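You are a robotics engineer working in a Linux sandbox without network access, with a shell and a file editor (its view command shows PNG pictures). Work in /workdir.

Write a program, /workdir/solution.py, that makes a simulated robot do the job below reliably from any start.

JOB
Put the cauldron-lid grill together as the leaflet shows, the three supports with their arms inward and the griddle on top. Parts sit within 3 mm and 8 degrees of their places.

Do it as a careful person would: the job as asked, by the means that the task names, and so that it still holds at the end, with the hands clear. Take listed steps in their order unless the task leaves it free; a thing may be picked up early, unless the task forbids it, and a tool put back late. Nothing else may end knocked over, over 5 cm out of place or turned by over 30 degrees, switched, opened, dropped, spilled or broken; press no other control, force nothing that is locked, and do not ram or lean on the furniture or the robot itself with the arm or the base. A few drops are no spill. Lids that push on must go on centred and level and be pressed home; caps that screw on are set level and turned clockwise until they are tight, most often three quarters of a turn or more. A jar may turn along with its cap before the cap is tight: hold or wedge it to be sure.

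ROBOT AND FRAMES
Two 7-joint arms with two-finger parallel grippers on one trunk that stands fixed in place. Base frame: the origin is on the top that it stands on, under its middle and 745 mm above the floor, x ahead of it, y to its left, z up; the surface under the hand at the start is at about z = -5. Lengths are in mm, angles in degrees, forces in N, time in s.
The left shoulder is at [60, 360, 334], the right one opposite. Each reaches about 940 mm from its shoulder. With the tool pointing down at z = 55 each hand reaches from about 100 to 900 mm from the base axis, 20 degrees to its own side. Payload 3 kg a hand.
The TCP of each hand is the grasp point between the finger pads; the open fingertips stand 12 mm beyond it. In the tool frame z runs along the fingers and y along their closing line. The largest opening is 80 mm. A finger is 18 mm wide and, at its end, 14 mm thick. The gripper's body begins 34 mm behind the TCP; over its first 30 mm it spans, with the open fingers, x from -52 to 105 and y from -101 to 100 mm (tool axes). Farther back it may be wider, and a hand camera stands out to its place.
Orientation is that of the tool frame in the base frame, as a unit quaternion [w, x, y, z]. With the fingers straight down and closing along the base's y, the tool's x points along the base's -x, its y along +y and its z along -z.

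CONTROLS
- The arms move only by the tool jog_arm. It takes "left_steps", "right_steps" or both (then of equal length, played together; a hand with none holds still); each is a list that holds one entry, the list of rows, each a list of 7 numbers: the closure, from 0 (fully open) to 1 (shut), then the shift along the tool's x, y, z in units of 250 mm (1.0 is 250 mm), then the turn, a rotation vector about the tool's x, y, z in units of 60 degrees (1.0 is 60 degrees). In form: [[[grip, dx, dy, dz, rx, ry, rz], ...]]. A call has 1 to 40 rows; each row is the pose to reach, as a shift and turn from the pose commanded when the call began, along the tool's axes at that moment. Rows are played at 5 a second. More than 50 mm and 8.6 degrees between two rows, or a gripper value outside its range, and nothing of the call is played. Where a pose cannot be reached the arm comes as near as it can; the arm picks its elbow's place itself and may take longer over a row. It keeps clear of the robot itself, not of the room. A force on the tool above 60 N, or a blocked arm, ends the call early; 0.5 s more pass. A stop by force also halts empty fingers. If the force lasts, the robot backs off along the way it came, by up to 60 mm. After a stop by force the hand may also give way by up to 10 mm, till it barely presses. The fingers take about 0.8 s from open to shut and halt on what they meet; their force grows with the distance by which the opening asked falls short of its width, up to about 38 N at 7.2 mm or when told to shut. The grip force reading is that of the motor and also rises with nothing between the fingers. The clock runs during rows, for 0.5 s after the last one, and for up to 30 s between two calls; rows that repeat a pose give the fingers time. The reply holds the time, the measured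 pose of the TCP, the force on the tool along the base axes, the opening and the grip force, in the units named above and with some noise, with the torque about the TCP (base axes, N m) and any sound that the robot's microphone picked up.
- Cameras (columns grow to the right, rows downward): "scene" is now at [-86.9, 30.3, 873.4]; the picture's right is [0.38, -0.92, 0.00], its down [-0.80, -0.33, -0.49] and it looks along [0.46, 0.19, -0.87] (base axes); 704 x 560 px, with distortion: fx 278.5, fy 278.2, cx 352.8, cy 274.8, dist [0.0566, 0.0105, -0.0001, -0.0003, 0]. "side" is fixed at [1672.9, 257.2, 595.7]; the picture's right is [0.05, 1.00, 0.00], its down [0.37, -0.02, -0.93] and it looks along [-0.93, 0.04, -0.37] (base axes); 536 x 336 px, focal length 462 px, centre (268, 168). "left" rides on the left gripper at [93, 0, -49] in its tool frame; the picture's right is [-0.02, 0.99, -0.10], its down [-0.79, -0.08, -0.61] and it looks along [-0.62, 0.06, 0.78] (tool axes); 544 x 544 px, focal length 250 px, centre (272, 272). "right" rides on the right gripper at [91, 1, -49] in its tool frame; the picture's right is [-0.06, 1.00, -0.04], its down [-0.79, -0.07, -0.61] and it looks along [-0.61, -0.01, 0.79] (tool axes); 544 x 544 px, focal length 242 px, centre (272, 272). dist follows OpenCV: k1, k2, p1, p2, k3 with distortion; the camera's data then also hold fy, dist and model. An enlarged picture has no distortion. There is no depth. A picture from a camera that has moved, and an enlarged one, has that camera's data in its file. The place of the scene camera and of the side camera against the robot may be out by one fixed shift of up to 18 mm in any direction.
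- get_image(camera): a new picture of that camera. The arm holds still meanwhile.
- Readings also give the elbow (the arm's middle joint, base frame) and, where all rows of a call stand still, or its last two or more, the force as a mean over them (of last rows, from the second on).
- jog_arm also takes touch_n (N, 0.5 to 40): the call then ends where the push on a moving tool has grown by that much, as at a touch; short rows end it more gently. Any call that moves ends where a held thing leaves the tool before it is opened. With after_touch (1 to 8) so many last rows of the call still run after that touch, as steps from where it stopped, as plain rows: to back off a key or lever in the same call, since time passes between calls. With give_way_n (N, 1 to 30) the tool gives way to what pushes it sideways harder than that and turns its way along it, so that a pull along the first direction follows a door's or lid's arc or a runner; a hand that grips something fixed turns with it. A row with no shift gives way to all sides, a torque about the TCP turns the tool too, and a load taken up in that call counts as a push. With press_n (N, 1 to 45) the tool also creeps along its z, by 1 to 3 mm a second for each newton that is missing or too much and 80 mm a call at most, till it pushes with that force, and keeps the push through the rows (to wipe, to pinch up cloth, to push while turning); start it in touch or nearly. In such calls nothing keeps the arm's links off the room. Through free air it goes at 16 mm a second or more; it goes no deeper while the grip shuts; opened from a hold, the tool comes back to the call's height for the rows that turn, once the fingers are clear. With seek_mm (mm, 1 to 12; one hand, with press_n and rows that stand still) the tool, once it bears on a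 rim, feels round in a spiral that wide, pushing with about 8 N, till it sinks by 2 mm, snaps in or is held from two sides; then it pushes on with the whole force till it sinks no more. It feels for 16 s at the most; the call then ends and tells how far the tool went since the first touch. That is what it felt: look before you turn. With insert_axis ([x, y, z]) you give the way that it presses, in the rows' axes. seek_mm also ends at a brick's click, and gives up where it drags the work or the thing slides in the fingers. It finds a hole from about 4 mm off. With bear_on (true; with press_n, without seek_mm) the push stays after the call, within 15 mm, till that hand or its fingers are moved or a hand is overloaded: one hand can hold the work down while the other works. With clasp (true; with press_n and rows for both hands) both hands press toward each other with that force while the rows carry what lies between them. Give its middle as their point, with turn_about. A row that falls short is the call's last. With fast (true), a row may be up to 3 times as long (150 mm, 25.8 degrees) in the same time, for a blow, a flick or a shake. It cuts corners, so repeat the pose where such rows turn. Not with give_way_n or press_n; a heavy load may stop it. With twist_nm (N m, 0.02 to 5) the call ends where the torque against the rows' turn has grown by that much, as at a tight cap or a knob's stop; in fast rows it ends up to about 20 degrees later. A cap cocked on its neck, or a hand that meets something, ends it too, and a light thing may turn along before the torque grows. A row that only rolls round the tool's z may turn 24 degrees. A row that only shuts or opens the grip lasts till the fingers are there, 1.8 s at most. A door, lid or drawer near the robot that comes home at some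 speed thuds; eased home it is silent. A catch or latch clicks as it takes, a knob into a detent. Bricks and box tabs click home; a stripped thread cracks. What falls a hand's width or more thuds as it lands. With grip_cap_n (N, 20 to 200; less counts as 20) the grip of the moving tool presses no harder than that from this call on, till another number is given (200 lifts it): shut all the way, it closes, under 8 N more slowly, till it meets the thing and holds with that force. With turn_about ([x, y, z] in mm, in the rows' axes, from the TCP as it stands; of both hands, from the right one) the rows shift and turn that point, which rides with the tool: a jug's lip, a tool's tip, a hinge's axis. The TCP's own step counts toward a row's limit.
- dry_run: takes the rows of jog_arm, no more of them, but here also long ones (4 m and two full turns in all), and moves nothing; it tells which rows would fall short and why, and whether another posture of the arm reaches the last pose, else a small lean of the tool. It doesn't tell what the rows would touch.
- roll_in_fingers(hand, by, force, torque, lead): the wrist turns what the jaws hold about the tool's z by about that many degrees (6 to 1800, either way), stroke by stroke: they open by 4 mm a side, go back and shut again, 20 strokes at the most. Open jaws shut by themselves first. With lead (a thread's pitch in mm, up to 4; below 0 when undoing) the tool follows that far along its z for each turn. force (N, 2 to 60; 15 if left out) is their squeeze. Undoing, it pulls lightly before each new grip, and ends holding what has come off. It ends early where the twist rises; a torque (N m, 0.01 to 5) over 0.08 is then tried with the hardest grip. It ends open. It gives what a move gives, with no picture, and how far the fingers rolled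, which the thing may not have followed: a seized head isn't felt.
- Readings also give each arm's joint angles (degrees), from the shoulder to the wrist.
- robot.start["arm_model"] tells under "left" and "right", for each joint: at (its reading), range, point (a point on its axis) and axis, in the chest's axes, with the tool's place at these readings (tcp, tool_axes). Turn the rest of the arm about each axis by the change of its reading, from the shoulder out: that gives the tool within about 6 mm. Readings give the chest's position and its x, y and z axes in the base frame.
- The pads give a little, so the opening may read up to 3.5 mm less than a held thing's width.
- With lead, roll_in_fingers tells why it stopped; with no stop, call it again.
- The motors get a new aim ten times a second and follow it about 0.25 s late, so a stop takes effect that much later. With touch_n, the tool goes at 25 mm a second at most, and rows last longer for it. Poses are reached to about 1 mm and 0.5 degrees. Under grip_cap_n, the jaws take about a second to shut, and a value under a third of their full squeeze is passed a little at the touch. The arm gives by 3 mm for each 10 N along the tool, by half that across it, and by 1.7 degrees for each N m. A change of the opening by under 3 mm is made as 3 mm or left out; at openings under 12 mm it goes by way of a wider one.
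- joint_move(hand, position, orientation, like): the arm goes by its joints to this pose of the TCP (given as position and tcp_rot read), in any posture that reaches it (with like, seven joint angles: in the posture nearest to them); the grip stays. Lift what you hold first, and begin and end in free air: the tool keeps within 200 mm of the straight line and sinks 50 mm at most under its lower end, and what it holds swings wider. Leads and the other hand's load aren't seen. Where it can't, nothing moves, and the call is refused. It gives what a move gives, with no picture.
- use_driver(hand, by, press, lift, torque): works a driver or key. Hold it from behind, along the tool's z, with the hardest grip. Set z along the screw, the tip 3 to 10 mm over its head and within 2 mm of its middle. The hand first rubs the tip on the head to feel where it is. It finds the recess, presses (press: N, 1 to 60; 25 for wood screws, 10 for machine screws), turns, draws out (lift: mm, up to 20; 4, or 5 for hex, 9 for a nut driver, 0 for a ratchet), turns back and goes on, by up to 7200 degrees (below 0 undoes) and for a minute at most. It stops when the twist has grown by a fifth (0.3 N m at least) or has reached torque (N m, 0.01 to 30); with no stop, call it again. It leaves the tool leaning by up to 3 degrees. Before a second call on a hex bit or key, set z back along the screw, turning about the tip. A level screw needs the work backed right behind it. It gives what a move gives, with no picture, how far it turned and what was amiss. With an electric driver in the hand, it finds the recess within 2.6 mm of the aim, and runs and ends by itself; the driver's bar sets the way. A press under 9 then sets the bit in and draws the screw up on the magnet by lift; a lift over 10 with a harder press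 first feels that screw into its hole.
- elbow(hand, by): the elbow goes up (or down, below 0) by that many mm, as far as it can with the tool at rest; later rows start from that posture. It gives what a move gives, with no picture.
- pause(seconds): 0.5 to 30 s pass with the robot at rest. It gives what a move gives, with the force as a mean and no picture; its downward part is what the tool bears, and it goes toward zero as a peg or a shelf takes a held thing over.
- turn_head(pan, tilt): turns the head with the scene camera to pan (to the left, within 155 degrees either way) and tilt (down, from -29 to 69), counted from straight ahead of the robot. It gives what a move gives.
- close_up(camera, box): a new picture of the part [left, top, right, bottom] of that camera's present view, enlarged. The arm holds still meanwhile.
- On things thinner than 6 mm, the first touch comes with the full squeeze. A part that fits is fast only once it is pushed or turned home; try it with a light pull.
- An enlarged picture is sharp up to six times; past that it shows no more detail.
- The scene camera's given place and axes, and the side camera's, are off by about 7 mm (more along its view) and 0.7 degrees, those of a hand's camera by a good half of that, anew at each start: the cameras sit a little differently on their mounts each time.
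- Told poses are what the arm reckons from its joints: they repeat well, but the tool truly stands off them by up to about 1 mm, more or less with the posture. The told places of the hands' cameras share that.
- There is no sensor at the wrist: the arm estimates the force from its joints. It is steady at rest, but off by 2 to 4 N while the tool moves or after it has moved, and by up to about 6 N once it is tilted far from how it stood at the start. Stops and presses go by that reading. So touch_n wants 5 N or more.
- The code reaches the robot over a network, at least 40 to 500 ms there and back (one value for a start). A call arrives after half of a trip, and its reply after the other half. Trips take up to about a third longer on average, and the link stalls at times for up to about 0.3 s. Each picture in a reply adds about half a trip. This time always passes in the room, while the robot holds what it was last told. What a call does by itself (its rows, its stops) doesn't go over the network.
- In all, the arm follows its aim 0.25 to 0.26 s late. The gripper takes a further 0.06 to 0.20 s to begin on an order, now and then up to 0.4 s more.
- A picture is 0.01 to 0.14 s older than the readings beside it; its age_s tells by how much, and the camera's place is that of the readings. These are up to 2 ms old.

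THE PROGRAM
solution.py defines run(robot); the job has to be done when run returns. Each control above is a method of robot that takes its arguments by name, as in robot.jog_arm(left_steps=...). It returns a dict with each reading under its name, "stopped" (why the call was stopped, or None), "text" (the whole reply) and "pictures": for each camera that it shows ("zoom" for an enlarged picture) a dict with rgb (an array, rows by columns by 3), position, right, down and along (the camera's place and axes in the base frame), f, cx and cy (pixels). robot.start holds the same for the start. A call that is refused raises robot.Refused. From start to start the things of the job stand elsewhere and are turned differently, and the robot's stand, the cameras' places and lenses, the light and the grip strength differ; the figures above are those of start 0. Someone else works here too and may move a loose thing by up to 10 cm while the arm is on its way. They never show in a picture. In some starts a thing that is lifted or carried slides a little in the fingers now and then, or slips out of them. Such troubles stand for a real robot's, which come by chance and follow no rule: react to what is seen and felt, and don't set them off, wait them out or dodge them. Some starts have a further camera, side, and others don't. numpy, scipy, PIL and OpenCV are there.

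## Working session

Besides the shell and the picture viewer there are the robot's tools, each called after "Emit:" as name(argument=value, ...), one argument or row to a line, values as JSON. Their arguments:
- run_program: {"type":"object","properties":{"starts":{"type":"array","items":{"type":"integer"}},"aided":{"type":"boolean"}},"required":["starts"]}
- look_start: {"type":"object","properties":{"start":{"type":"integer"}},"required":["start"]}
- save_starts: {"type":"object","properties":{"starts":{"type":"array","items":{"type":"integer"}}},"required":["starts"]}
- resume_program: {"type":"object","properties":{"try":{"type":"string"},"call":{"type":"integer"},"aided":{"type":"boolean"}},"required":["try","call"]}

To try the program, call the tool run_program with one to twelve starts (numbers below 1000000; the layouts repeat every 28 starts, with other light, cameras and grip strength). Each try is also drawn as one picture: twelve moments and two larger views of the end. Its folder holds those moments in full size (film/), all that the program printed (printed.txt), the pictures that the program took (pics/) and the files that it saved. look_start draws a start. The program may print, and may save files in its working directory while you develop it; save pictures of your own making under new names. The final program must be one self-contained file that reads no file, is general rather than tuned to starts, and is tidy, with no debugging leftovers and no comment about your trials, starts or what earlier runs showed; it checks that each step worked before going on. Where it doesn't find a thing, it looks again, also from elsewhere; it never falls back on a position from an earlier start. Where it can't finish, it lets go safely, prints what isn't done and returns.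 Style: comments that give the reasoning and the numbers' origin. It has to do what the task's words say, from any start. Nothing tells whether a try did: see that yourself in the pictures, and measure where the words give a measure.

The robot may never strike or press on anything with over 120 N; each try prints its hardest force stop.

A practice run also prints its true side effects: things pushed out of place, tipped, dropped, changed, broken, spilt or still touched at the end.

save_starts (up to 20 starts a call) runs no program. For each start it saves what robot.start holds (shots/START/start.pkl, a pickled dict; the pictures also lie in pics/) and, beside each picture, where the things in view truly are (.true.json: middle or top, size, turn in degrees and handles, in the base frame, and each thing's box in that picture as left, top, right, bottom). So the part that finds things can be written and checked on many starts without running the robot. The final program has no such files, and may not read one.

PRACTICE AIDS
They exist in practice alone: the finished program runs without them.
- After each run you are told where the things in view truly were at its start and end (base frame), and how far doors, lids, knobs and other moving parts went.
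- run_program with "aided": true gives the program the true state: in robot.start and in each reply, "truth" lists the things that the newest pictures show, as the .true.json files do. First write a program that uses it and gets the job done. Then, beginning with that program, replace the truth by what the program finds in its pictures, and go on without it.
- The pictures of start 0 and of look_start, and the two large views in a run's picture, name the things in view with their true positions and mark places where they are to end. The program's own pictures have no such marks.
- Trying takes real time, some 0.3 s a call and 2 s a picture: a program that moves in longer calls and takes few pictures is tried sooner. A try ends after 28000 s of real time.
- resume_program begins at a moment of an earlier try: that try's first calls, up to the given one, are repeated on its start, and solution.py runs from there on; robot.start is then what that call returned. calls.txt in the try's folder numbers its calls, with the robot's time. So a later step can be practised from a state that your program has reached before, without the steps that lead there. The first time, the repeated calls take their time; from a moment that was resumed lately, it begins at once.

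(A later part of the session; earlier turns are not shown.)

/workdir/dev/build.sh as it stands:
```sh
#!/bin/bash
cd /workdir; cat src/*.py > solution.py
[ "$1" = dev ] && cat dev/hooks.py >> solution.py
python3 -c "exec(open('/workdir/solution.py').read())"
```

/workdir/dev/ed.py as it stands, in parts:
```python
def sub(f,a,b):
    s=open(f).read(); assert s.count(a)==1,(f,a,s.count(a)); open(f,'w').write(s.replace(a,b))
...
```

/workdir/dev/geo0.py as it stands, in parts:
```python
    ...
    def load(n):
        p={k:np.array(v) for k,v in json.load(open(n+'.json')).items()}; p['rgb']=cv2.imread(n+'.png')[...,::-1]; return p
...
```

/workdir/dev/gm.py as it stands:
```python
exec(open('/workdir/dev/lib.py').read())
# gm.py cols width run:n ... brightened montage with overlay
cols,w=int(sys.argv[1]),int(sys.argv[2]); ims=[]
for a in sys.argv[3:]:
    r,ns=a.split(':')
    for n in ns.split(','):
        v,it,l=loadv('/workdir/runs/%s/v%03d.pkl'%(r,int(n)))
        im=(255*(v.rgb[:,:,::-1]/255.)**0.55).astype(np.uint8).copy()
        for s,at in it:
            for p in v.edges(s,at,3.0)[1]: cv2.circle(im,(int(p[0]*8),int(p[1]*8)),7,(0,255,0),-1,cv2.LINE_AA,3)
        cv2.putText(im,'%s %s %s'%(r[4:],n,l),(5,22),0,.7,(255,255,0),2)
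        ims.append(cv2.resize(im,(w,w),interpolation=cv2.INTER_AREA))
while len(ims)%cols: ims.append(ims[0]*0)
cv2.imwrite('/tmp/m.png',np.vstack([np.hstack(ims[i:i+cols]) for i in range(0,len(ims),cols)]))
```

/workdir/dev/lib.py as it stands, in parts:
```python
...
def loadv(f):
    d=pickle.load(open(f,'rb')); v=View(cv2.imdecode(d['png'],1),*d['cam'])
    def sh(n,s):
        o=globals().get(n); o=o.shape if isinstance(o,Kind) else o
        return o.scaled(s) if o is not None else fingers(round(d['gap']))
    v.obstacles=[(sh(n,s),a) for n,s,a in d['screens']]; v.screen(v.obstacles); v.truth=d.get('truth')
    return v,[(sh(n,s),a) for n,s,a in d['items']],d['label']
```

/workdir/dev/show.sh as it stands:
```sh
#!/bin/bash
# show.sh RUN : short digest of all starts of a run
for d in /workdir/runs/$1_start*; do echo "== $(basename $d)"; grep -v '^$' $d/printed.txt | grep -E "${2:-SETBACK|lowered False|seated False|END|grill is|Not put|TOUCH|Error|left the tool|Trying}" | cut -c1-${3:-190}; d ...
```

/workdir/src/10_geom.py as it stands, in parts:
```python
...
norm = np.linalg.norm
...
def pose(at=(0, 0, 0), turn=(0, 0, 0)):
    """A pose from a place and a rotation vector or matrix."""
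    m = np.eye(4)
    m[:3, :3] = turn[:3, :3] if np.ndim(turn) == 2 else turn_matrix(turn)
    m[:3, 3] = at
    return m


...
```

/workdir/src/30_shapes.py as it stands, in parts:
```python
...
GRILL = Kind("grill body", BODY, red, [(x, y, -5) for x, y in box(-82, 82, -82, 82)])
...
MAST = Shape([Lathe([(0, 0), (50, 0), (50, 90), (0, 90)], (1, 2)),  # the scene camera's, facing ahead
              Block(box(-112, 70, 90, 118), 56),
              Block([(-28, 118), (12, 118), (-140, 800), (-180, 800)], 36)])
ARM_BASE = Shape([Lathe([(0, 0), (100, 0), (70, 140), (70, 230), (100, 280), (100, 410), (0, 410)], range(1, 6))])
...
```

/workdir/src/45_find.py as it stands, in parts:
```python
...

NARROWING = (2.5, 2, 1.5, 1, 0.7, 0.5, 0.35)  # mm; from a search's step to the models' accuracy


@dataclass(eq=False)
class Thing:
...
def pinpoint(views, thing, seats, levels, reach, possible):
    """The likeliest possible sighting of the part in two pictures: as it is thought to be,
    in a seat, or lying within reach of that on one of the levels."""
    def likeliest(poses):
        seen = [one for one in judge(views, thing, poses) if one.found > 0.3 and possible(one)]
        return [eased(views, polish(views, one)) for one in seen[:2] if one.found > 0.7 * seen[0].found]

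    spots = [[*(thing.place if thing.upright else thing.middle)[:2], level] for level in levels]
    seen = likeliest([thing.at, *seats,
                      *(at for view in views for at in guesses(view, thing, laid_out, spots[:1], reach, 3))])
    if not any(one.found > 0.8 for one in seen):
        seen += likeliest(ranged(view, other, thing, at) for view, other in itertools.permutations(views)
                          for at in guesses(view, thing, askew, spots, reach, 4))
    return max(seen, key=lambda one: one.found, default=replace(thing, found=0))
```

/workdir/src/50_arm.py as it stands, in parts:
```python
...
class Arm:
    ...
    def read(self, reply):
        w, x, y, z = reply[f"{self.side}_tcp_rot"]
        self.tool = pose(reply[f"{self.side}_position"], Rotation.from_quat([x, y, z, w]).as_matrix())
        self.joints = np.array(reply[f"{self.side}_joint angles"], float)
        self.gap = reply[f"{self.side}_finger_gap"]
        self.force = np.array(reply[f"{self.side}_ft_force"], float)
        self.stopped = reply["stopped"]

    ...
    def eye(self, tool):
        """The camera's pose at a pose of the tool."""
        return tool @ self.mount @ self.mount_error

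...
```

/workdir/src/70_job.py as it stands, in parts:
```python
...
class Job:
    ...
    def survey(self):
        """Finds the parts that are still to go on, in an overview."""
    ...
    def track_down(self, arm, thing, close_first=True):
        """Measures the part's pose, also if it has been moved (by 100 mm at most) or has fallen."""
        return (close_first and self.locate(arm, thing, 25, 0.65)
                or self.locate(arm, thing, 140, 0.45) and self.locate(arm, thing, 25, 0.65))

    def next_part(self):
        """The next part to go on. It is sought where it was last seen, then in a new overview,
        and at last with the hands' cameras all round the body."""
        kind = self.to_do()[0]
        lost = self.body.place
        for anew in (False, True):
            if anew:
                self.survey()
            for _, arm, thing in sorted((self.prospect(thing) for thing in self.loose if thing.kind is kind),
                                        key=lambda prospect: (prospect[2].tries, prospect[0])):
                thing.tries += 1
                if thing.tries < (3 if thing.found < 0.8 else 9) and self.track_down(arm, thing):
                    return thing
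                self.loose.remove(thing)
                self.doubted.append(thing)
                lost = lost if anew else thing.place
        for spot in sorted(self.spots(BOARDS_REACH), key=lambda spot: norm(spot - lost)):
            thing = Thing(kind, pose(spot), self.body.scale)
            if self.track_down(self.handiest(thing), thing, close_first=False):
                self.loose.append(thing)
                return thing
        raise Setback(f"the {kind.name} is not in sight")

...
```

```bash
cd /workdir && python3 - <<'E'
exec(open('/workdir/dev/ed.py').read())
sub('src/70_job.py','''                if thing.tries < (3 if thing.found < 0.8 else 9) and self.track_down(arm, thing):
''','''                if (thing.tries <= 2 or thing.found > CLEAR) and self.track_down(arm, thing):
''')
sub('src/45_find.py','''NARROWING = (2.5, 2, 1.5, 1, 0.7, 0.5, 0.35)  # mm; from a search's step to the models' accuracy
''','''NARROWING = (2.5, 2, 1.5, 1, 0.7, 0.5, 0.35)  # mm; from a search's step to the models' accuracy
CLEAR = 0.8  # a likeness that only the part itself reaches in two close pictures
''')
sub('src/45_find.py','one.found > 0.8 for','one.found > CLEAR for')
E
cat > dev/t14.py <<'E'
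exec(open('/workdir/dev/lib.py').read())
import json
cv2.setNumThreads(1)
for r in sys.argv[1:]:
    v,it,l=loadv('/workdir/runs/%s/v001.pkl'%r); v.screens=[]
    s=int(r.split('start')[1])%28
    truth={}
    for f in glob.glob('/workdir/shots/%d/pics/*.true.json'%s):
        d=json.load(open(f)); d=d['things'] if isinstance(d,dict) else d
        for t in d: truth[t['name'],tuple(t['centre'])]=t
    j=Job.__new__(Job); j.fixtures=[(MAST,np.eye(4)),(ARM_BASE,pose([60,360,0])),(ARM_BASE,pose([60,-360,0]))]
    j.body=Thing(GRILL,it[0][1],it[0][0].scale); j.leaflet=None; j.loose=[];j.placed=[];j.doubted=[]; j.scene=lambda:v
    t0=time.time(); j.survey()
    print(r,'%.0fs'%(time.time()-t0),bool(j.leaflet),*['%s %.2f(%.0f)'%(t.kind.name[-4:],t.found,min([norm((t.middle-x['centre'])[:2]) for x in truth.values() if x['name'].endswith(t.kind.name)],default=-1)) for t in j.loose],flush=True)
E
(python3 dev/t14.py 024_start22 022_start20 024_start8 & python3 dev/t14.py 022_start23 024_start14 024_start21; wait)
```

```text
022_start23 44s True ring 1.29(1)  cap 1.17(2) port 1.10(10) port 1.09(10) port 1.06(10)  pan 0.96(1) ddle 0.77(1) head 0.64(8)
024_start22 55s True  cap 1.26(2) ring 1.10(1) port 1.03(11) port 0.95(10) ddle 0.94(2) port 0.74(10)  pan 0.68(5) head 0.67(2)
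024_start14 45s True  cap 1.13(3)  pan 1.07(2) port 1.07(8) port 1.06(8) ring 1.04(1) ddle 1.02(3) port 1.00(8) head 0.75(2)
022_start20 38s True  cap 1.16(2) port 1.10(12) port 1.09(11) port 1.07(12) ring 0.98(2)  pan 0.94(2) ddle 0.90(3) head 0.64(1)
024_start21 44s True port 1.17(10)  cap 1.15(1) port 1.14(10) port 1.11(9) ring 0.96(1) head 0.83(1) ddle 0.81(8)  pan 0.66(2)
024_start8 43s True port 1.20(10) port 1.19(10) port 1.18(10)  cap 1.16(1) ring 1.12(2)  pan 1.08(1) ddle 0.90(3) head 0.65(1)
```

```bash
cd /workdir && cat > src/00_doc.py <<'E'
"""Puts the cauldron-lid grill together in the leaflet's order: drip pan, burner head,
flame ring, burner cap, three supports with their arms inward, griddle.

Everything is found by fitting the edges of solid models to pictures. The scene camera gives
rough places. The pins and sockets leave about half a millimetre of play, so each hand's camera
is first calibrated on the grill's body. Then each part in turn is
  - measured from two sides,
  - taken with a grasp that is in reach and free both where it lies and where it goes,
  - measured again in the fingers, where it may have slid,
  - lowered by feel onto its pin or into its socket, and
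  - looked at once more to see that it sits right.
A part that has been moved or has fallen is sought anew and taken again.
"""

E
dev/build.sh dev
```

```text
(no output)
```

Emit:
run_program(
  starts=[106,107,108,104,100,101,102,103],
  aided=true,
)

```text
start 106: the program ran to its end; ended at 825 s after 509 calls; force stops 0; side effects: none; picture: runs/025_start106/film.png
truly, at the start (base frame, mm): grill body middle [510.0, 120.0, 37.0], turned -174.0 degrees; drip pan middle [798.0, 253.0, 13.0], turned 157.0 degrees; burner head middle [289.0, 161.0, 27.0], turned 54.0 degrees; flame ring middle [214.0, 158.0, 8.0], turned 99.0 degrees; burner cap middle [145.0, 94.0, 8.0], turned -141.0 degrees; lid support middle [871.0, 90.0, 53.0], turned -80.0 degrees; lid support middle [813.0, 79.0, 53.0], turned -80.0 degrees; lid support middle [756.0, 68.0, 53.0], turned -80.0 degrees; cauldron lid griddle middle [257.0, -10.0, 28.0], turned 176.0 degrees; grill leaflet middle [419.0, -205.0, 113.0], turned -164.0 degrees; grill parts board middle [797.0, 172.0, 4.0], turned -170.0 degrees
truly, at the end (base frame, mm): grill body middle [510.0, 120.0, 37.0], turned -174.0 degrees; drip pan middle [511.0, 115.0, 56.0], turned 133.0 degrees; burner head middle [509.0, 116.0, 87.0], turned 29.0 degrees; flame ring middle [509.0, 116.0, 100.0], turned 59.0 degrees; burner cap middle [509.0, 116.0, 114.0], turned 179.0 degrees; lid support middle [574.0, 161.0, 96.0], turned 36.0 degrees; lid support middle [439.0, 148.0, 96.0], turned 156.0 degrees; lid support middle [518.0, 38.0, 96.0], turned -84.0 degrees; cauldron lid griddle middle [510.0, 117.0, 165.0], turned -148.0 degrees

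start 107: the program ran to its end; ended at 881 s after 542 calls; force stops 0; side effects: none; picture: runs/025_start107/film.png
truly, at the start (base frame, mm): grill body middle [517.0, 84.0, 34.0], turned 19.0 degrees; drip pan middle [273.0, -33.0, 11.0], turned 82.0 degrees; burner head middle [784.0, 74.0, 26.0], turned -161.0 degrees; flame ring middle [670.0, 178.0, 8.0], turned -133.0 degrees; burner cap middle [721.0, 95.0, 8.0], turned -11.0 degrees; lid support middle [207.0, 142.0, 48.0], turned 91.0 degrees; lid support middle [261.0, 142.0, 48.0], turned 91.0 degrees; lid support middle [315.0, 143.0, 48.0], turned 91.0 degrees; cauldron lid griddle middle [831.0, 219.0, 27.0], turned 161.0 degrees; grill leaflet middle [662.0, 450.0, 125.0], turned 14.0 degrees; burner parts board middle [785.0, 152.0, -4.0], turned 16.0 degrees
truly, at the end (base frame, mm): grill body middle [517.0, 84.0, 34.0], turned 19.0 degrees; drip pan middle [516.0, 88.0, 51.0], turned 117.0 degrees; burner head middle [516.0, 87.0, 80.0], turned -171.0 degrees; flame ring middle [516.0, 88.0, 92.0], turned -154.0 degrees; burner cap middle [516.0, 88.0, 105.0], turned -8.0 degrees; lid support middle [468.0, 33.0, 88.0], turned -131.0 degrees; lid support middle [492.0, 155.0, 88.0], turned 109.0 degrees; lid support middle [587.0, 74.0, 88.0], turned -11.0 degrees; cauldron lid griddle middle [516.0, 88.0, 152.0], turned 135.0 degrees

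start 108: the program ran to its end; ended at 839 s after 426 calls; force stops 0; side effects: none; picture: runs/025_start108/film.png
truly, at the start (base frame, mm): grill body middle [455.0, 56.0, 40.0], turned 6.0 degrees; drip pan middle [193.0, -11.0, 17.0], turned 27.0 degrees; burner head middle [651.0, 49.0, 30.0], turned 61.0 degrees; flame ring middle [723.0, 63.0, 11.0], turned 89.0 degrees; burner cap middle [796.0, 89.0, 11.0], turned 45.0 degrees; lid support middle [123.0, 126.0, 56.0], turned 101.0 degrees; lid support middle [180.0, 137.0, 56.0], turned 101.0 degrees; lid support middle [237.0, 148.0, 56.0], turned 101.0 degrees; cauldron lid griddle middle [691.0, 206.0, 31.0], turned 4.0 degrees; grill leaflet middle [588.0, 407.0, 121.0], turned 12.0 degrees; burner parts board middle [694.0, 153.0, -1.0], turned 18.0 degrees
truly, at the end (base frame, mm): grill body middle [454.0, 56.0, 40.0], turned 6.0 degrees; drip pan middle [453.0, 61.0, 59.0], turned 77.0 degrees; burner head middle [502.0, 55.0, 79.0], turned 86.0 degrees; flame ring middle [514.0, 54.0, 78.0], turned 85.0 degrees; burner cap middle [412.0, 71.0, 62.0], turned 129.0 degrees; lid support middle [123.0, 126.0, 56.0], turned 101.0 degrees; lid support middle [180.0, 137.0, 56.0], turned 101.0 degrees; lid support middle [237.0, 148.0, 56.0], turned 101.0 degrees; cauldron lid griddle middle [691.0, 206.0, 31.0], turned 4.0 degrees

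start 104: the program ran to its end; ended at 826 s after 542 calls; force stops 0; side effects: none; picture: runs/025_start104/film.png
truly, at the start (base frame, mm): grill body middle [423.0, 202.0, 40.0], turned 41.0 degrees; drip pan middle [281.0, -13.0, 17.0], turned 81.0 degrees; burner head middle [598.0, 214.0, 27.0], turned -158.0 degrees; flame ring middle [680.0, 271.0, 13.0], turned -168.0 degrees; burner cap middle [723.0, 384.0, 13.0], turned 112.0 degrees; lid support middle [109.0, 118.0, 55.0], turned 128.0 degrees; lid support middle [153.0, 152.0, 55.0], turned 128.0 degrees; lid support middle [197.0, 187.0, 55.0], turned 128.0 degrees; cauldron lid griddle middle [604.0, 439.0, 32.0], turned 132.0 degrees; grill leaflet middle [477.0, 609.0, 121.0], turned 35.0 degrees
truly, at the end (base frame, mm): grill body middle [423.0, 202.0, 40.0], turned 41.0 degrees; drip pan middle [421.0, 205.0, 58.0], turned 71.0 degrees; burner head middle [420.0, 205.0, 88.0], turned -151.0 degrees; flame ring middle [421.0, 204.0, 100.0], turned 173.0 degrees; burner cap middle [421.0, 205.0, 113.0], turned 78.0 degrees; lid support middle [494.0, 220.0, 96.0], turned 11.0 degrees; lid support middle [372.0, 261.0, 96.0], turned 132.0 degrees; lid support middle [397.0, 135.0, 96.0], turned -109.0 degrees; cauldron lid griddle middle [421.0, 205.0, 162.0], turned 98.0 degrees

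start 100: the program ran to its end; ended at 785 s after 512 calls; force stops 0; side effects: none; picture: runs/025_start100/film.png
truly, at the start (base frame, mm): grill body middle [418.0, 181.0, 39.0], turned 41.0 degrees; drip pan middle [180.0, -69.0, 15.0], turned 81.0 degrees; burner head middle [666.0, 469.0, 29.0], turned 25.0 degrees; flame ring middle [664.0, 298.0, 9.0], turned -8.0 degrees; burner cap middle [742.0, 366.0, 9.0], turned 65.0 degrees; lid support middle [92.0, 88.0, 55.0], turned 131.0 degrees; lid support middle [136.0, 127.0, 55.0], turned 131.0 degrees; lid support middle [181.0, 166.0, 55.0], turned 131.0 degrees; cauldron lid griddle middle [550.0, 415.0, 30.0], turned -101.0 degrees; grill leaflet middle [386.0, 537.0, 123.0], turned 42.0 degrees
truly, at the end (base frame, mm): grill body middle [418.0, 181.0, 39.0], turned 41.0 degrees; drip pan middle [415.0, 184.0, 58.0], turned 152.0 degrees; burner head middle [415.0, 185.0, 90.0], turned -9.0 degrees; flame ring middle [414.0, 185.0, 103.0], turned -26.0 degrees; burner cap middle [415.0, 185.0, 117.0], turned 32.0 degrees; lid support middle [390.0, 109.0, 99.0], turned -109.0 degrees; lid support middle [492.0, 199.0, 98.0], turned 11.0 degrees; lid support middle [363.0, 243.0, 99.0], turned 132.0 degrees; cauldron lid griddle middle [414.0, 183.0, 169.0], turned -134.0 degrees

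start 101: the program ran to its end; ended at 795 s after 547 calls; force stops 0; side effects: none; picture: runs/025_start101/film.png
truly, at the start (base frame, mm): grill body middle [523.0, 100.0, 37.0], turned 3.0 degrees; drip pan middle [253.0, -44.0, 15.0], turned -127.0 degrees; burner head middle [594.0, 275.0, 24.0], turned 54.0 degrees; flame ring middle [758.0, 62.0, 11.0], turned -61.0 degrees; burner cap middle [850.0, 94.0, 12.0], turned 127.0 degrees; lid support middle [159.0, 151.0, 51.0], turned 105.0 degrees; lid support middle [210.0, 165.0, 51.0], turned 105.0 degrees; lid support middle [261.0, 178.0, 51.0], turned 105.0 degrees; cauldron lid griddle middle [817.0, 255.0, 30.0], turned -116.0 degrees; grill leaflet middle [654.0, 457.0, 118.0], turned 16.0 degrees; burner parts board middle [744.0, 179.0, 0.0], turned 7.0 degrees
truly, at the end (base frame, mm): grill body middle [523.0, 100.0, 37.0], turned 3.0 degrees; drip pan middle [522.0, 103.0, 53.0], turned -94.0 degrees; burner head middle [522.0, 103.0, 82.0], turned 44.0 degrees; flame ring middle [523.0, 103.0, 93.0], turned -67.0 degrees; burner cap middle [522.0, 103.0, 106.0], turned 116.0 degrees; lid support middle [463.0, 65.0, 90.0], turned -147.0 degrees; lid support middle [518.0, 174.0, 90.0], turned 93.0 degrees; lid support middle [586.0, 72.0, 90.0], turned -27.0 degrees; cauldron lid griddle middle [523.0, 103.0, 153.0], turned -143.0 degrees

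start 102: the program ran to its end; ended at 893 s after 532 calls; force stops 0; side effects: none; picture: runs/025_start102/film.png
truly, at the start (base frame, mm): grill body middle [449.0, 33.0, 34.0], turned 10.0 degrees; drip pan middle [202.0, -116.0, 13.0], turned -45.0 degrees; burner head middle [606.0, 157.0, 27.0], turned -97.0 degrees; flame ring middle [679.0, 110.0, 10.0], turned -171.0 degrees; burner cap middle [773.0, 25.0, 10.0], turned 175.0 degrees; lid support middle [121.0, 63.0, 49.0], turned 105.0 degrees; lid support middle [173.0, 77.0, 49.0], turned 105.0 degrees; lid support middle [224.0, 90.0, 49.0], turned 105.0 degrees; cauldron lid griddle middle [785.0, 179.0, 28.0], turned 0.0 degrees; grill leaflet middle [617.0, 378.0, 117.0], turned 9.0 degrees; burner parts board middle [693.0, 121.0, -2.0], turned 12.0 degrees
truly, at the end (base frame, mm): grill body middle [449.0, 33.0, 34.0], turned 10.0 degrees; drip pan middle [449.0, 37.0, 51.0], turned 10.0 degrees; burner head middle [449.0, 38.0, 80.0], turned -117.0 degrees; flame ring middle [449.0, 38.0, 91.0], turned 169.0 degrees; burner cap middle [448.0, 38.0, 104.0], turned 156.0 degrees; lid support middle [514.0, 13.0, 88.0], turned -20.0 degrees; lid support middle [437.0, 107.0, 88.0], turned 100.0 degrees; lid support middle [394.0, -8.0, 87.0], turned -140.0 degrees; cauldron lid griddle middle [449.0, 38.0, 150.0], turned -20.0 degrees

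start 103: the program ran to its end; ended at 1060 s after 538 calls; force stops 0; side effects: none; picture: runs/025_start103/film.png
truly, at the start (base frame, mm): grill body middle [489.0, 94.0, 35.0], turned 10.0 degrees; drip pan middle [277.0, -12.0, 12.0], turned 166.0 degrees; burner head middle [686.0, 57.0, 25.0], turned -119.0 degrees; flame ring middle [784.0, 77.0, 7.0], turned -91.0 degrees; burner cap middle [889.0, 125.0, 3.0], turned -169.0 degrees; lid support middle [159.0, 105.0, 50.0], turned 106.0 degrees; lid support middle [212.0, 120.0, 50.0], turned 106.0 degrees; lid support middle [266.0, 136.0, 50.0], turned 106.0 degrees; cauldron lid griddle middle [788.0, 289.0, 26.0], turned 143.0 degrees; grill leaflet middle [645.0, 447.0, 116.0], turned 14.0 degrees; burner parts board middle [743.0, 174.0, -5.0], turned 14.0 degrees
truly, at the end (base frame, mm): grill body middle [489.0, 94.0, 35.0], turned 10.0 degrees; drip pan middle [489.0, 98.0, 52.0], turned 160.0 degrees; burner head middle [489.0, 98.0, 83.0], turned -109.0 degrees; flame ring middle [489.0, 98.0, 94.0], turned -110.0 degrees; burner cap middle [489.0, 99.0, 108.0], turned -132.0 degrees; lid support middle [431.0, 51.0, 91.0], turned -140.0 degrees; lid support middle [476.0, 170.0, 90.0], turned 100.0 degrees; lid support middle [558.0, 73.0, 91.0], turned -21.0 degrees; cauldron lid griddle middle [488.0, 97.0, 157.0], turned 122.0 degrees
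```

```bash
cd /workdir; dev/show.sh 025 "SETBACK|lowered False|seated False|Not put|Error" 130 | grep -v "did not arrive (stopped in row"; grep -v '^$' runs/025_start108/printed.txt | sed -n '/STEP burner head/,$p' | grep -v -E "travel|350\. \]" | cut -c1-170 | head -130
```

```text
== 025_start100
== 025_start101
[ 494] SETBACK the flame ring has moved
== 025_start102
[ 823]   lowered False [-0.3 -0.6 13.7]
[ 836]   lowered False [ 0.6  0.5 15.7]
[ 849]   lowered False [ 0.5  0.  15.6]
== 025_start103
[ 815] SETBACK the lid support is not in the fingers
== 025_start104
[ 388] SETBACK the drip pan is not in the fingers
== 025_start106
== 025_start107
[ 554] SETBACK the burner cap has moved
== 025_start108
[ 690] SETBACK the burner cap doesn't sit right
[ 825] SETBACK the burner cap doesn't sit right
[ 871] SETBACK neither hand can take the burner cap as it lies
[ 914] SETBACK neither hand can take the burner cap as it lies
[ 957] SETBACK neither hand can take the burner cap as it lies
[ 998] SETBACK neither hand can take the burner cap as it lies
Not put on: burner cap, lid support, lid support, lid support, griddle.
[ 429] STEP burner head
[ 434]     l n5 ->[619.3  77.6 163.7] err [-0.4  0.3  0.4] rot 0.2 gap 79.9 F [-1. -1.  0.]   
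[ 440]     l n5 ->[698.9  67.6 163.7] err [ 0.5  0.6 -0.1] rot 0.2 gap 79.9 F [-1.  2.  1.]   
[ 442]   find burner head [13, 14] [0.76, 0.7] 0.73 [650.7  49.7   4.2] tilt 0; 0.18 [666.   39.8   3.1] tilt 4; off [-0.  1.  0.]
[ 444]   find burner head [15, 16] [0.76, 0.7] 0.73 [650.7  49.7   4.2] tilt 0; 0.41 [655.3  46.6  32.6] tilt 28; off [-0.  1.  0.]
[ 450]  plan burner head left cost 4.3 width 56.9 pitch -0 yaw -150 seat [-0.   -0.   16.87] [  0.   0. -15.]
[ 452]     l n5 ->[650.7  49.6 179.3] err [-1.   0.7  0.3] rot 0.4 gap 79.9 F [-0.  2.  0.]   
[ 455]     l n4 ->[650.7  49.6  89.3] err [-0.   0.1 -0.5] rot 0.2 gap 74.9 F [0. 1. 1.] T  
[ 456]   fit pick [17] found 0.75 [-0.19 -0.12 -0.18] [-0. -0. -0.] like 0.77
[ 457]     l n1 ->[650.6  49.5  74.1] err [0.3 0.1 0.1] rot 0.2 gap 74.9 F [-1.  1.  0.] T  
[ 458]     l n10 ->[650.6  49.5  29.1] err [ 0.2 -0.3  0.7] rot 0.6 gap 74.9 F [-0.  1. -0.] T  
[ 460]     l n1 ->[650.8  49.2  29.8] err [-0.1 -0.1  0. ] rot 0.0 gap 55.8 F [0. 1. 0.]   
[ 462]     l n5 ->[650.7  49.1  54.8] err [-0.8  0.5 -0.6] rot 0.0 gap 55.8 F [-1.  1. -3.]   
[ 464]     l n5 ->[649.9  49.6 157.9] err [ 1.  -0.1 -0.3] rot 0.2 gap 55.8 F [-0.  1. -2.]   
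[ 466]     l n2 ->[649.9  49.6 157.9] err [ 0.  -0.3  0.6] rot 0.0 gap 55.8 F [-0.  1. -2.]   
[ 466]   held burner head 18 first 0.74 best 0.74 [-0.1  -0.28 -0.3 ] [-0.02  0.   -0.  ]
[ 468]     l n1 ->[649.9  49.5 158.5] err [ 0.  -0.2 -0.1] rot 0.1 gap 55.8 F [-0.  1. -2.]   
[ 470]     l n8 ->[455.2  60.2 157.7] err [-0.6 -0.6  0.3] rot 0.6 gap 55.8 F [-2.  1. -1.]   
[ 471]   held burner head 19 first 0.72 best 0.72 [-0.04 -0.    0.01] [-0.01 -0.07 -0.  ]
[ 472]   fit sight_body [20] found 0.76 [-0.11 -0.17 -0.24] [-0.01  0.02 -0.  ] 
[ 473]     l n1 ->[455.   59.5 157.9] err [-0.   0.2  0.1] rot 0.1 gap 55.8 F [-2.  1. -1.]   
[ 474]     l n2 ->[455.1  60.1 157.7] err [-0.2 -0.4 -0.2] rot 0.2 gap 55.8 F [-0.  1. -1.]   
[ 475]     l n1 ->[455.1  60.1 162.7] err [ 0.3  0.4 -0.2] rot 0.4 gap 55.8 F [-0.  0. -2.] T  
[ 476]   held burner head 21 first 0.72 best 0.72 [ 0.01 -0.01 -0.01] [-0.    0.02  0.  ]
[ 477]   fit aim [22] found 0.82 [0.18 0.22 0.26] [-0. -0.  0.] 
[ 480]     l n9 ->[455.3  60.3 121. ] err [-0.2 -0.  -0.4] rot 0.3 gap 55.8 F [ 0.  0. -1.] T  
[ 481]     l n1 ->[455.3  60.3 117. ] err [-0.4  0.2  0.4] rot 0.4 gap 55.8 F [ 1.  0. -2.] T  
[ 482]     l n1 ->[455.3  60.3 115. ] err [ 0.1 -0.2 -0.2] rot 0.2 gap 55.8 F [ 0.  0. -3.] T  
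[ 483]     l n4 ->[455.3  60.3 109. ] err [-0.4 -0.2 -0.4] rot 0.2 gap 55.8 F [-0.  0. -2.] T  
[ 487]     l n8 ->[455.3  60.3  90.4] err [ 0.2 -0.   0.9] rot 0.2 gap 55.8 F [-1.  0. -1.] T  
[ 487]   lowered True [0.2 0.1 0.4]
[ 488]     l n1 ->[455.5  60.3  91.3] err [ 0.1 -0.1 -0.1] rot 0.1 gap 74.6 F [-0.  1.  0.]   
[ 489]     l n4 ->[455.6  60.1 136.2] err [-0.   1.  -0.2] rot 0.1 gap 74.6 F [-1.  0. -0.]   
[ 493]     l n3 ->[498.   78.5 231.8] err [-0.3 -0.3  0.6] rot 0.4 gap 79.9 F [-1. -0.  1.]   
[ 499]     l n3 ->[418.5  88.5 231.8] err [-0.5 -0.1  0.2] rot 0.3 gap 79.9 F [-1.  0. -0.]   
[ 500]   find burner head [23, 24] [0.96, 1.07] 1.02 [455.5  60.5  64.3] tilt 0; off [ 0.  0. -1.]
[ 501]  seated True [ 0.6  0.1 -0.8] tilt 0.4 yaw 0
[ 502] STEP flame ring
[ 509]     l n6 ->[693.   92.  145.2] err [ 0.4 -0.4  1. ] rot 0.3 gap 79.9 F [-1.  2.  2.]   
[ 515]     l n6 ->[775.9 132.2 123.5] err [0.9 0.2 0.5] rot 0.1 gap 79.9 F [-1.  1. -1.]   
[ 516]   find flame ring [25, 26] [1.02, 0.87] 0.94 [723.5  63.4   4.5] tilt 0; off [0. 0. 0.]
[ 522]  plan flame ring left cost 8.4 width 56.9 pitch -0 yaw -120 seat [ 0.    0.   48.62] [  0.  -0. -15.]
[ 524]     l n5 ->[723.4  63.4 168. ] err [-0.  -0.1 -0.6] rot 0.1 gap 79.9 F [1. 0. 0.]   
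[ 527]     l n4 ->[723.4  63.4  78. ] err [-0.2  0.8  0.4] rot 0.3 gap 74.6 F [-0.  1. -0.] T  
[ 528]   fit pick [27] found 0.93 [-0.04  0.21  0.03] [ 0.  0. -0.] like 1.15
[ 529]     l n1 ->[723.4  63.7  63.1] err [-0.3 -0.2 -0.2] rot 0.4 gap 74.6 F [-2. -0.  0.] T  
[ 530]     l n9 ->[723.4  63.7  18.1] err [0.3 0.2 0. ] rot 0.4 gap 74.6 F [-0.  1.  2.] T  
[ 532]     l n1 ->[723.7  63.9  18.1] err [0.  0.1 0.1] rot 0.0 gap 54.1 F [-0.  1.  2.]   
[ 535]     l n5 ->[723.7  64.   43.2] err [-0.2  0.  -0.1] rot 0.0 gap 54.1 F [-0.  1. -3.]   
[ 537]     l n5 ->[723.5  64.  155. ] err [-0.5 -0.9  0.4] rot 0.0 gap 54.1 F [-1.  1. -3.]   
[ 538]     l n2 ->[723.5  64.  155. ] err [ 0.7  0.3 -0.5] rot 0.2 gap 54.1 F [ 0.  1. -2.]   
[ 539]   held flame ring 28 first 0.91 best 0.91 [-0.07 -0.22 -0.07] [0.   0.18 0.  ]
[ 540]     l n1 ->[724.4  64.2 154.9] err [-0.1  0.  -0. ] rot 0.0 gap 54.1 F [-0.  1. -2.]   
[ 543]     l n11 ->[455.4  60.6 154.9] err [-0.4  0.9  0.3] rot 0.1 gap 54.1 F [-0.  1. -0.]   
[ 544]   held flame ring 29 first 0.91 best 0.91 [ 0.02 -0.02  0.02] [ 0.08  0.03 -0.  ]
[ 545]   fit sight_body [30] found 0.77 [0.05 0.15 0.16] [-0.01  0.02 -0.  ] 
[ 547]     l n1 ->[455.5  61.4 155.2] err [-0.2  0.2 -0. ] rot 0.2 gap 54.1 F [-0.  1. -0.]   
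[ 548]     l n2 ->[455.5  60.8 155.1] err [-0.1 -0.4 -0.2] rot 0.2 gap 54.1 F [-2.  2. -0.]   
[ 550]     l n2 ->[455.5  60.8 181.7] err [-0.  -0.3  0.5] rot 0.2 gap 54.1 F [-0.  1. -2.] T  
[ 551]   held flame ring 31 first 0.91 best 0.91 [-0.03 -0.02  0.01] [ 0.04 -0.05 -0.  ]
[ 552]   fit aim [32] found 0.74 [-0.24  0.1  -0.11] [ 0. -0. -0.] 
[ 555]     l n9 ->[455.9  61.  139.7] err [ 0.  -0.5  0.1] rot 0.5 gap 54.1 F [-1.  1. -1.] T  
[ 556]     l n1 ->[455.9  61.  135.7] err [-0.2  0.5 -0.2] rot 0.2 gap 54.1 F [-1.  1. -1.] T  
[ 557]     l n1 ->[455.9  61.  133.7] err [-0.2  0.4  0.6] rot 0.4 gap 54.1 F [-0.  1. -1.] T  
[ 559]     l n5 ->[455.9  61.  127.7] err [-0.2 -0.9 -0.1] rot 0.4 gap 54.1 F [-1.  1. -1.] T  
[ 562]     l n8 ->[455.9  61.  110.1] err [0.1 0.7 0.2] rot 0.2 gap 54.1 F [-1. -0. -1.] T  
[ 562]   lowered True [ 0.1  0.7 -0.3]
[ 564]     l n1 ->[456.   61.7 110.3] err [ 0.1 -0.1 -0.1] rot 0.1 gap 75.2 F [-0.  0. -1.]   
[ 565]     l n4 ->[456.3  61.9 155.2] err [-0.4  0.  -0.6] rot 0.1 gap 75.2 F [ 0.  1. -1.]   
[ 567]     l n1 ->[455.8  61.7 350.3] err [ 0.  -0.1 -0.3] rot 0.2 gap 79.9 F [0. 1. 0.]   
[ 569]     l n3 ->[483.4  98.3 244.3] err [ 0.3 -0.1 -0.7] rot 0.3 gap 79.9 F [-1.  1. -1.]   
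[ 575]     l n3 ->[409.5  67.2 244.3] err [-0.9 -0.4 -0.4] rot 0.5 gap 79.9 F [-0.  0.  1.]   
[ 576]   find flame ring [33, 34] [1.05, 1.03] 1.04 [455.9  61.1  96.4] tilt 0; off [-0.  0.  0.]
[ 577]  seated True [ 0.9  0.5 -0.6] tilt 0.4 yaw -15
[ 579] STEP burner cap
[ 585]     l n6 ->[713.7  94.5 129.4] err [-0.5 -0.5 -0.5] rot 0.1 gap 79.9 F [-1. -0. -1.]   
[ 591]     l n6 ->[801.7 134.6 151. ] err [ 0.2 -1.2  0.9] rot 0.2 gap 79.9 F [-1.  1.  1.]   
[ 592]   find burner cap [35, 36] [1.14, 1.13] 1.14 [796.2  88.6   4.1] tilt 1; off [ 0. -0. -1.]
[ 601]  plan burner cap left cost 9.6 width 60.1 pitch -0 yaw -75 seat [-0.   -0.   62.33] [  0.  -0. -30.]
[ 603]     l n5 ->[796.4  88.4 167.6] err [-0.5 -0.4  1. ] rot 0.1 gap 79.9 F [ 1.  0. -0.]   
[ 606]     l n4 ->[796.4  88.4  77.6] err [ 0.   0.1 -0.9] rot 0.3 gap 79.9 F [-1.  0. -1.] T  
[ 607]   fit pick [37] found 0.92 [-0.1  -0.09  0.15] [-0. -0.  0.] like 1.18
[ 608]     l n1 ->[796.3  88.3  62.8] err [ 0. -0.  0.] rot 0.1 gap 79.9 F [-0.  1. -0.] T  
[ 609]     l n10 ->[796.3  88.3  17.8] err [ 0.  -0.4 -0.1] rot 0.1 gap 79.9 F [0. 0. 1.] T  
[ 611]     l n1 ->[796.3  87.9  17.7] err [-0.1  0.1  0. ] rot 0.5 gap 58.7 F [-1. -0.  0.]   
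[ 614]     l n5 ->[796.2  88.   42.7] err [0.1 0.3 0.1] rot 0.0 gap 58.7 F [-2. -0. -2.]   
[ 615]     l n5 ->[796.3  88.3 155.5] err [-0.5  0.4  0.3] rot 0.2 gap 58.7 F [-1.  1. -3.]   
[ 617]     l n2 ->[796.3  88.3 155.5] err [-0.6  0.2 -0.1] rot 0.2 gap 58.7 F [-1.  1. -3.]   
[ 617]   held burner cap 38 first 0.63 best 0.63 [ 0.19 -0.2  -0.35] [-0.18 -0.57 -0.  ]
[ 619]     l n1 ->[796.   88.6 155.2] err [-0.3 -0.1  0.2] rot 0.1 gap 58.7 F [-1.  1. -3.]   
[ 622]     l n14 ->[455.2  60.1 154.8] err [ 0.2 -0.1 -1.2] rot 0.4 gap 58.4 F [-1.  1. -2.]   
[ 623]   held burner cap 39 first 0.67 best 0.67 [ 2.66 -0.06  0.52] [-0.31  0.97 -0.  ]
[ 625]   fit sight_body [40] found 0.72 [-0.24  0.11 -0.09] [ 0.04 -0.04  0.03] 
[ 626]     l n1 ->[455.7  60.2 156.1] err [ 0.1 -0.9  0. ] rot 0.0 gap 58.4 F [-2.  2. -1.]   
[ 627]     l n2 ->[454.5  57.5 155.5] err [0.5 0.3 0.6] rot 0.2 gap 58.4 F [-1.  1. -1.]   
[ 629]     l n2 ->[454.5  57.5 181.6] err [-0.5  0.3  0. ] rot 0.3 gap 58.4 F [-2.  0. -2.] T  
[ 630]   held burner cap 41 first 0.62 best 0.62 [ 0.06 -0.05 -0.13] [-0.27  0.12 -0.  ]
[ 631]   fit aim [42] found 0.88 [ 0.14  0.04 -0.12] [-0.  0.  0.] 
[ 633]     l n9 ->[455.3  57.6 139.5] err [-0.3  0.   0.4] rot 0.5 gap 58.4 F [-0.  0. -1.] T  
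[ 634]     l n1 ->[455.3  57.6 135.5] err [-0.3 -0.2 -0.3] rot 0.3 gap 58.4 F [-0.  0. -1.] T  
[ 635]     l n1 ->[455.3  57.6 133.5] err [1.  0.1 0.1] rot 0.4 gap 58.4 F [-0.  2. -2.] T  
[ 637]     l n4 ->[455.3  57.6 127.5] err [-1.1  0.   0.1] rot 0.5 gap 58.4 F [-0.  2.  0.] T  
[ 638]     l n2 ->[455.3  57.6 123.6] err [0.5 0.  0.5] rot 0.2 gap 58.4 F [-1.  0. -1.] T  
[ 638]   lowered True [0.6 0.  0. ]
[ 641]     l n1 ->[455.8  57.6 124.1] err [ 2.9 -0.1 -0.4] rot 0.4 gap 77.5 F [ 7. -2. -1.]   
[ 644]     l n4 ->[459.1  58.  168.7] err [-2.6 -0.  -0.3] rot 0.4 gap 78.5 F [-1.  0. -0.]   
[ 644]     l n1 ->[459.1  58.  168.7] err [ 0.  -0.  -0.4] rot 0.4 gap 78.5 F [-1.  1.  0.] T  
[ 646]     l n1 ->[457.8  58.6 350.4] err [ 0.1 -0.1 -0.4] rot 0.0 gap 78.5 F [-2.  2.  0.]   
[ 648]     l n3 ->[461.8 106.7 257.1] err [-0.5  1.  -1. ] rot 0.4 gap 78.5 F [-1.  1. -1.]   
[ 654]     l n3 ->[538.2  55.  235.5] err [-0.3 -0.4  0.2] rot 0.3 gap 78.5 F [-1.  1.  1.]   
[ 655]   find burner cap [43, 44] [0.43, 0.52] 0.47 [455.7  59.2 110.3] tilt 4; off [ 51. -10.  49.]
[ 657]   polished 0.47 -> 0.49 [455.9  59.3 110. ] tilt 4 off [ 52. -10.  49.]
[ 659]   find burner cap [45, 46] [0.38, 0.14] 0.26 [442.   79.7  82.8] tilt 28; 0.15 [450.8  86.1  54.3] tilt 30; off [41. 10. 21.]
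[ 664]     l n3 ->[538.2  55.  235.5] err [ 0.8 -0.4 -0.8] rot 0.4 gap 78.5 F [-1.  2. -0.]   
[ 669]     l n3 ->[461.8 106.7 257.1] err [-0.3 -0.5 -0.3] rot 0.2 gap 78.5 F [-2.  1.  1.]   
[ 670]   find burner cap [47, 48] [0.5, 0.35] 0.43 [455.8  58.9 109.7] tilt 5; off [ 51. -10.  48.]
[ 673]   find burner cap [49, 50] [0.06, 0.6] 0.33 [406.2  76.5  73.4] tilt 18; 0.33 [472.7 103.1  65.6] tilt 27; off [ 4.  8. 12.]
[ 675]   polished 0.33 -> 0.98 [402.   68.9  62.4] tilt 23 off [ 0. -1.  1.]
[ 676]   polished 0.33 -> 0.35 [470.3 103.4  67.5] tilt 31 off [69. 34.  5.]
[ 682]     l n4 ->[410.  114.3 208.4] err [-0.2 -0.1 -0.4] rot 0.2 gap 78.5 F [-1.  1.  0.]   
[ 688]     l n4 ->[361.5  50.5 208.4] err [ 1.  -0.2 -0.1] rot 0.3 gap 78.5 F [-1.  1.  1.]   
[ 689]   find burner cap [51, 52] [1.11, 1.25] 1.18 [402.4  69.3  63.8] tilt 23; off [ 1. -0.  2.]
[ 690] SETBACK the burner cap doesn't sit right
Trying again: the burner cap doesn't sit right.
[ 691] STEP burner cap
[ 710]     l n4 ->[362.   50.9 209.8] err [0. 0. 0.] rot 0.6 gap 78.5 F [-0.  0.  0.]   
[ 716]     l n4 ->[410.4 114.7 209.8] err [0.3 1.2 0.2] rot 0.3 gap 78.5 F [-3.  0. -0.]   
[ 717]   find burner cap [53, 54] [1.26, 1.13] 1.19 [402.3  69.1  63.8] tilt 23; off [ 1. -0.  2.]
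[ 735]  plan burner cap left cost 70.9 width 60.1 pitch 28 yaw -171 seat [-0.    0.   62.33] [-0. -0. 60.]
[ 737]     l n4 ->[406.9  67.5 228.2] err [ 0.4  0.3 -0.4] rot 0.2 gap 78.5 F [-1. -1.  1.]   
```

```bash
cd /workdir && grep -v '^$' runs/025_start108/printed.txt | sed -n '/^\[ 735/,/^\[ 871/p' | grep -v -E "travel|350\. \]" | cut -c1-170; grep -n "" runs/025_start108/calls.txt | sed -n '262,285p' | cut -c1-160; python3 dev/gm.py 4 400 025_start108:38,39,41,42,43,51,56,58
```

```text
[ 735]  plan burner cap left cost 70.9 width 60.1 pitch 28 yaw -171 seat [-0.    0.   62.33] [-0. -0. 60.]
[ 737]     l n4 ->[406.9  67.5 228.2] err [ 0.4  0.3 -0.4] rot 0.2 gap 78.5 F [-1. -1.  1.]   
[ 740]     l n4 ->[406.9  67.5 138.2] err [0.1 0.5 0.1] rot 0.2 gap 78.5 F [-2.  1.  0.] T  
[ 741]   fit pick [55] found 0.89 [-0.09 -0.13  0.19] [-0.  0.  0.] like 0.98
[ 742]     l n1 ->[406.9  67.4 123.4] err [-0.1  0.1  0.2] rot 0.3 gap 78.5 F [-1. -1. -1.] T  
[ 744]     l n10 ->[406.9  67.4  78.4] err [-0.3 -0.1  0.2] rot 0.2 gap 78.5 F [-2.  0.  1.] T  
[ 747]     l n1 ->[406.6  67.3  78.6] err [-0.3  0.2 -0.3] rot 0.3 gap 59.7 F [-3.  1.  1.]   
[ 750]     l n5 ->[406.3  67.5 103.3] err [ 0.2  0.4 -1.5] rot 0.2 gap 59.7 F [-4. -0. -5.]   
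[ 753]     l n3 ->[406.5  67.9 167.6] err [-0.4  0.1  2. ] rot 0.1 gap 59.7 F [-1.  1. -2.]   
[ 754]     l n2 ->[406.5  67.9 167.6] err [ 0.8 -0.8 -1.3] rot 0.1 gap 59.7 F [-2.  1. -3.]   
[ 755]   held burner cap 56 first 0.86 best 0.86 [ 2.52 -0.22  0.03] [ 0.14 -0.46  0.06]
[ 756]     l n1 ->[407.2  66.8 179.4] err [-0.3  0.7  0.5] rot 0.1 gap 59.7 F [-0.  0. -1.]   
[ 759]     l n8 ->[450.7  61.  167. ] err [-0.3 -0.4 -0.2] rot 0.4 gap 59.7 F [-0.  0. -2.]   
[ 760]   held burner cap 57 first 0.84 best 0.84 [ 0.08 -0.02 -0.03] [0.07 0.12 0.04]
[ 761]   fit sight_body [58] found 0.75 [-0.99  0.28 -0.23] [ 0.02  0.   -0.06] 
[ 762]     l n1 ->[450.7  60.5 166.9] err [-0.2  0.3  0.7] rot 0.8 gap 59.7 F [-0.  1. -3.]   
[ 764]     l n2 ->[449.6  61.3 154.8] err [ 0.6 -0.5 -1.1] rot 0.6 gap 59.7 F [-2.  0. -2.]   
[ 766]     l n2 ->[449.6  61.3 181.4] err [-0.1  0.9  0.4] rot 0.5 gap 59.7 F [-1.  1. -2.] T  
[ 767]   held burner cap 59 first 0.84 best 0.84 [-0.05  0.01  0.03] [ 0.04 -0.06  0.02]
[ 768]   fit aim [60] found 0.01 [-0.02  0.18 -0.  ] [-0. -0. -0.] 
[ 771]     l n9 ->[449.7  61.2 139.4] err [-0.3 -0.7  0.5] rot 0.5 gap 59.7 F [ 0.  1. -0.] T  
[ 772]     l n1 ->[449.7  61.2 135.4] err [ 0.   0.1 -0. ] rot 0.2 gap 59.7 F [ 0.  0. -2.] T  
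[ 773]     l n1 ->[449.7  61.2 133.4] err [ 0.1  0.1 -0.2] rot 0.1 gap 59.7 F [ 1.  1. -0.] T  
[ 775]     l n4 ->[449.7  61.2 127.4] err [ 0.  -0.   0.4] rot 0.1 gap 59.7 F [ 0. -0. -2.] T  
[ 776]     l n2 ->[449.7  61.2 123.5] err [-0.6  0.2 -0.2] rot 0.6 gap 59.7 F [-0. -0. -2.] T  
[ 776]   lowered True [-0.6  0.1 -0.7]
[ 777]     l n1 ->[449.1  61.4 123.3] err [ 0.1 -0.1  0.3] rot 0.2 gap 77.5 F [-0.  0.  0.]   
[ 778]     l n4 ->[428.2  64.8 163.2] err [ 0.1  0.8 -0.7] rot 0.0 gap 77.5 F [-1.  0. -0.]   
[ 780]     l n1 ->[427.4  65.  350.6] err [ 0.1  0.  -0.5] rot 0.2 gap 77.5 F [-1.  1.  0.]   
[ 783]     l n3 ->[495.9  78.9 256.1] err [ 0.3 -0.1 -0.3] rot 0.1 gap 77.5 F [0. 1. 1.]   
[ 788]     l n3 ->[416.3  89.  256.1] err [-0.5  0.5 -0.1] rot 0.1 gap 77.5 F [ 0. -0. -1.]   
[ 789]   find burner cap [61, 62] [0.14, 0.1] 0.12 [453.6  62.1 112. ] tilt 1; off [42. -9. 56.]
[ 791]   find burner cap [63, 64] [0.45, 0.31] 0.38 [418.7  73.1  60.6] tilt 27; 0.28 [480.2  63.   87.6] tilt 16; off [9. 2. 4.]
[ 792]   polished 0.38 -> 0.47 [415.4  73.3  63.1] tilt 26 off [6. 2. 6.]
[ 797]     l n3 ->[416.3  89.  256.1] err [-0.5  0.5 -0.1] rot 0.1 gap 77.5 F [-1. -1. -0.]   
[ 802]     l n3 ->[495.9  78.9 256.1] err [-0.2 -0.1 -0. ] rot 0.2 gap 77.5 F [ 0.  0. -1.]   
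[ 803]   find burner cap [65, 66] [0.11, 0.14] 0.13 [453.8  61.  112.5] tilt 4; off [ 42. -10.  56.]
[ 809]   find burner cap [67, 68] [0.95, 0.58] 0.76 [411.6  69.9  57.7] tilt 13; 0.51 [504.9  50.7  63.1] tilt 20; off [-0.  0.  1.]
[ 817]     l n4 ->[394.  113.8 204. ] err [-0.9  0.1 -0.3] rot 0.3 gap 77.5 F [-1.  0.  0.]   
[ 823]     l n5 ->[337.9  35.1 182.4] err [ 0.2  1.4 -0.3] rot 0.3 gap 77.5 F [-2.  0.  0.]   
[ 823]   find burner cap [69, 70] [0.66, 0.61] 0.64 [411.9  70.3  57.3] tilt 6; off [-0. -0.  1.]
[ 824]   polished 0.64 -> 1.04 [412.9  70.7  58.4] tilt 11 off [-0.  0.  2.]
[ 825] SETBACK the burner cap doesn't sit right
Trying again: the burner cap doesn't sit right.
[ 826] STEP burner cap
[ 842]     l n3 ->[337.9  36.4 450. ] err [0.2 0.1 0.1] rot 0.0 gap 77.5 F [-1. -0. -0.]   
[ 852]     r n4 ->[393.2  37.6 202.1] err [ 0.4  1.2 -0.2] rot 0.2 gap 79.9 F [0. 0. 2.]   
[ 859]     r n4 ->[430.4 104.4 202.1] err [ 0.2  0.4 -0.6] rot 0.2 gap 79.9 F [0. 0. 1.]   
[ 860]   find burner cap [71, 72] [1.16, 0.81] 0.99 [413.1  71.   58.2] tilt 12; off [-0.  0.  2.]
[ 861]   polished 0.99 -> 1.01 [413.1  71.   58.2] tilt 12 off [-0.  0.  2.]
[ 871] SETBACK neither hand can take the burner cap as it lies
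262:262 475.2 s close_up
263:263 475.8 s close_up
264:264 477.1 s jog_arm
265:265 478.4 s jog_arm
266:266 480.2 s jog_arm
267:267 480.5 s close_up
268:268 481.0 s close_up
269:269 483.9 s jog_arm
270:270 484.9 s jog_arm
271:271 485.9 s jog_arm
272:272 487.6 s jog_arm
273:273 488.8 s jog_arm
274:274 490.2 s jog_arm
275:275 491.9 s jog_arm
276:276 493.0 s jog_arm
277:277 495.0 s jog_arm
278:278 496.0 s jog_arm
279:279 496.4 s dry_run
280:280 497.8 s joint_move
281:281 499.3 s jog_arm
282:282 499.6 s close_up
283:283 501.3 s jog_arm
284:284 501.7 s dry_run
285:285 505.0 s joint_move
```

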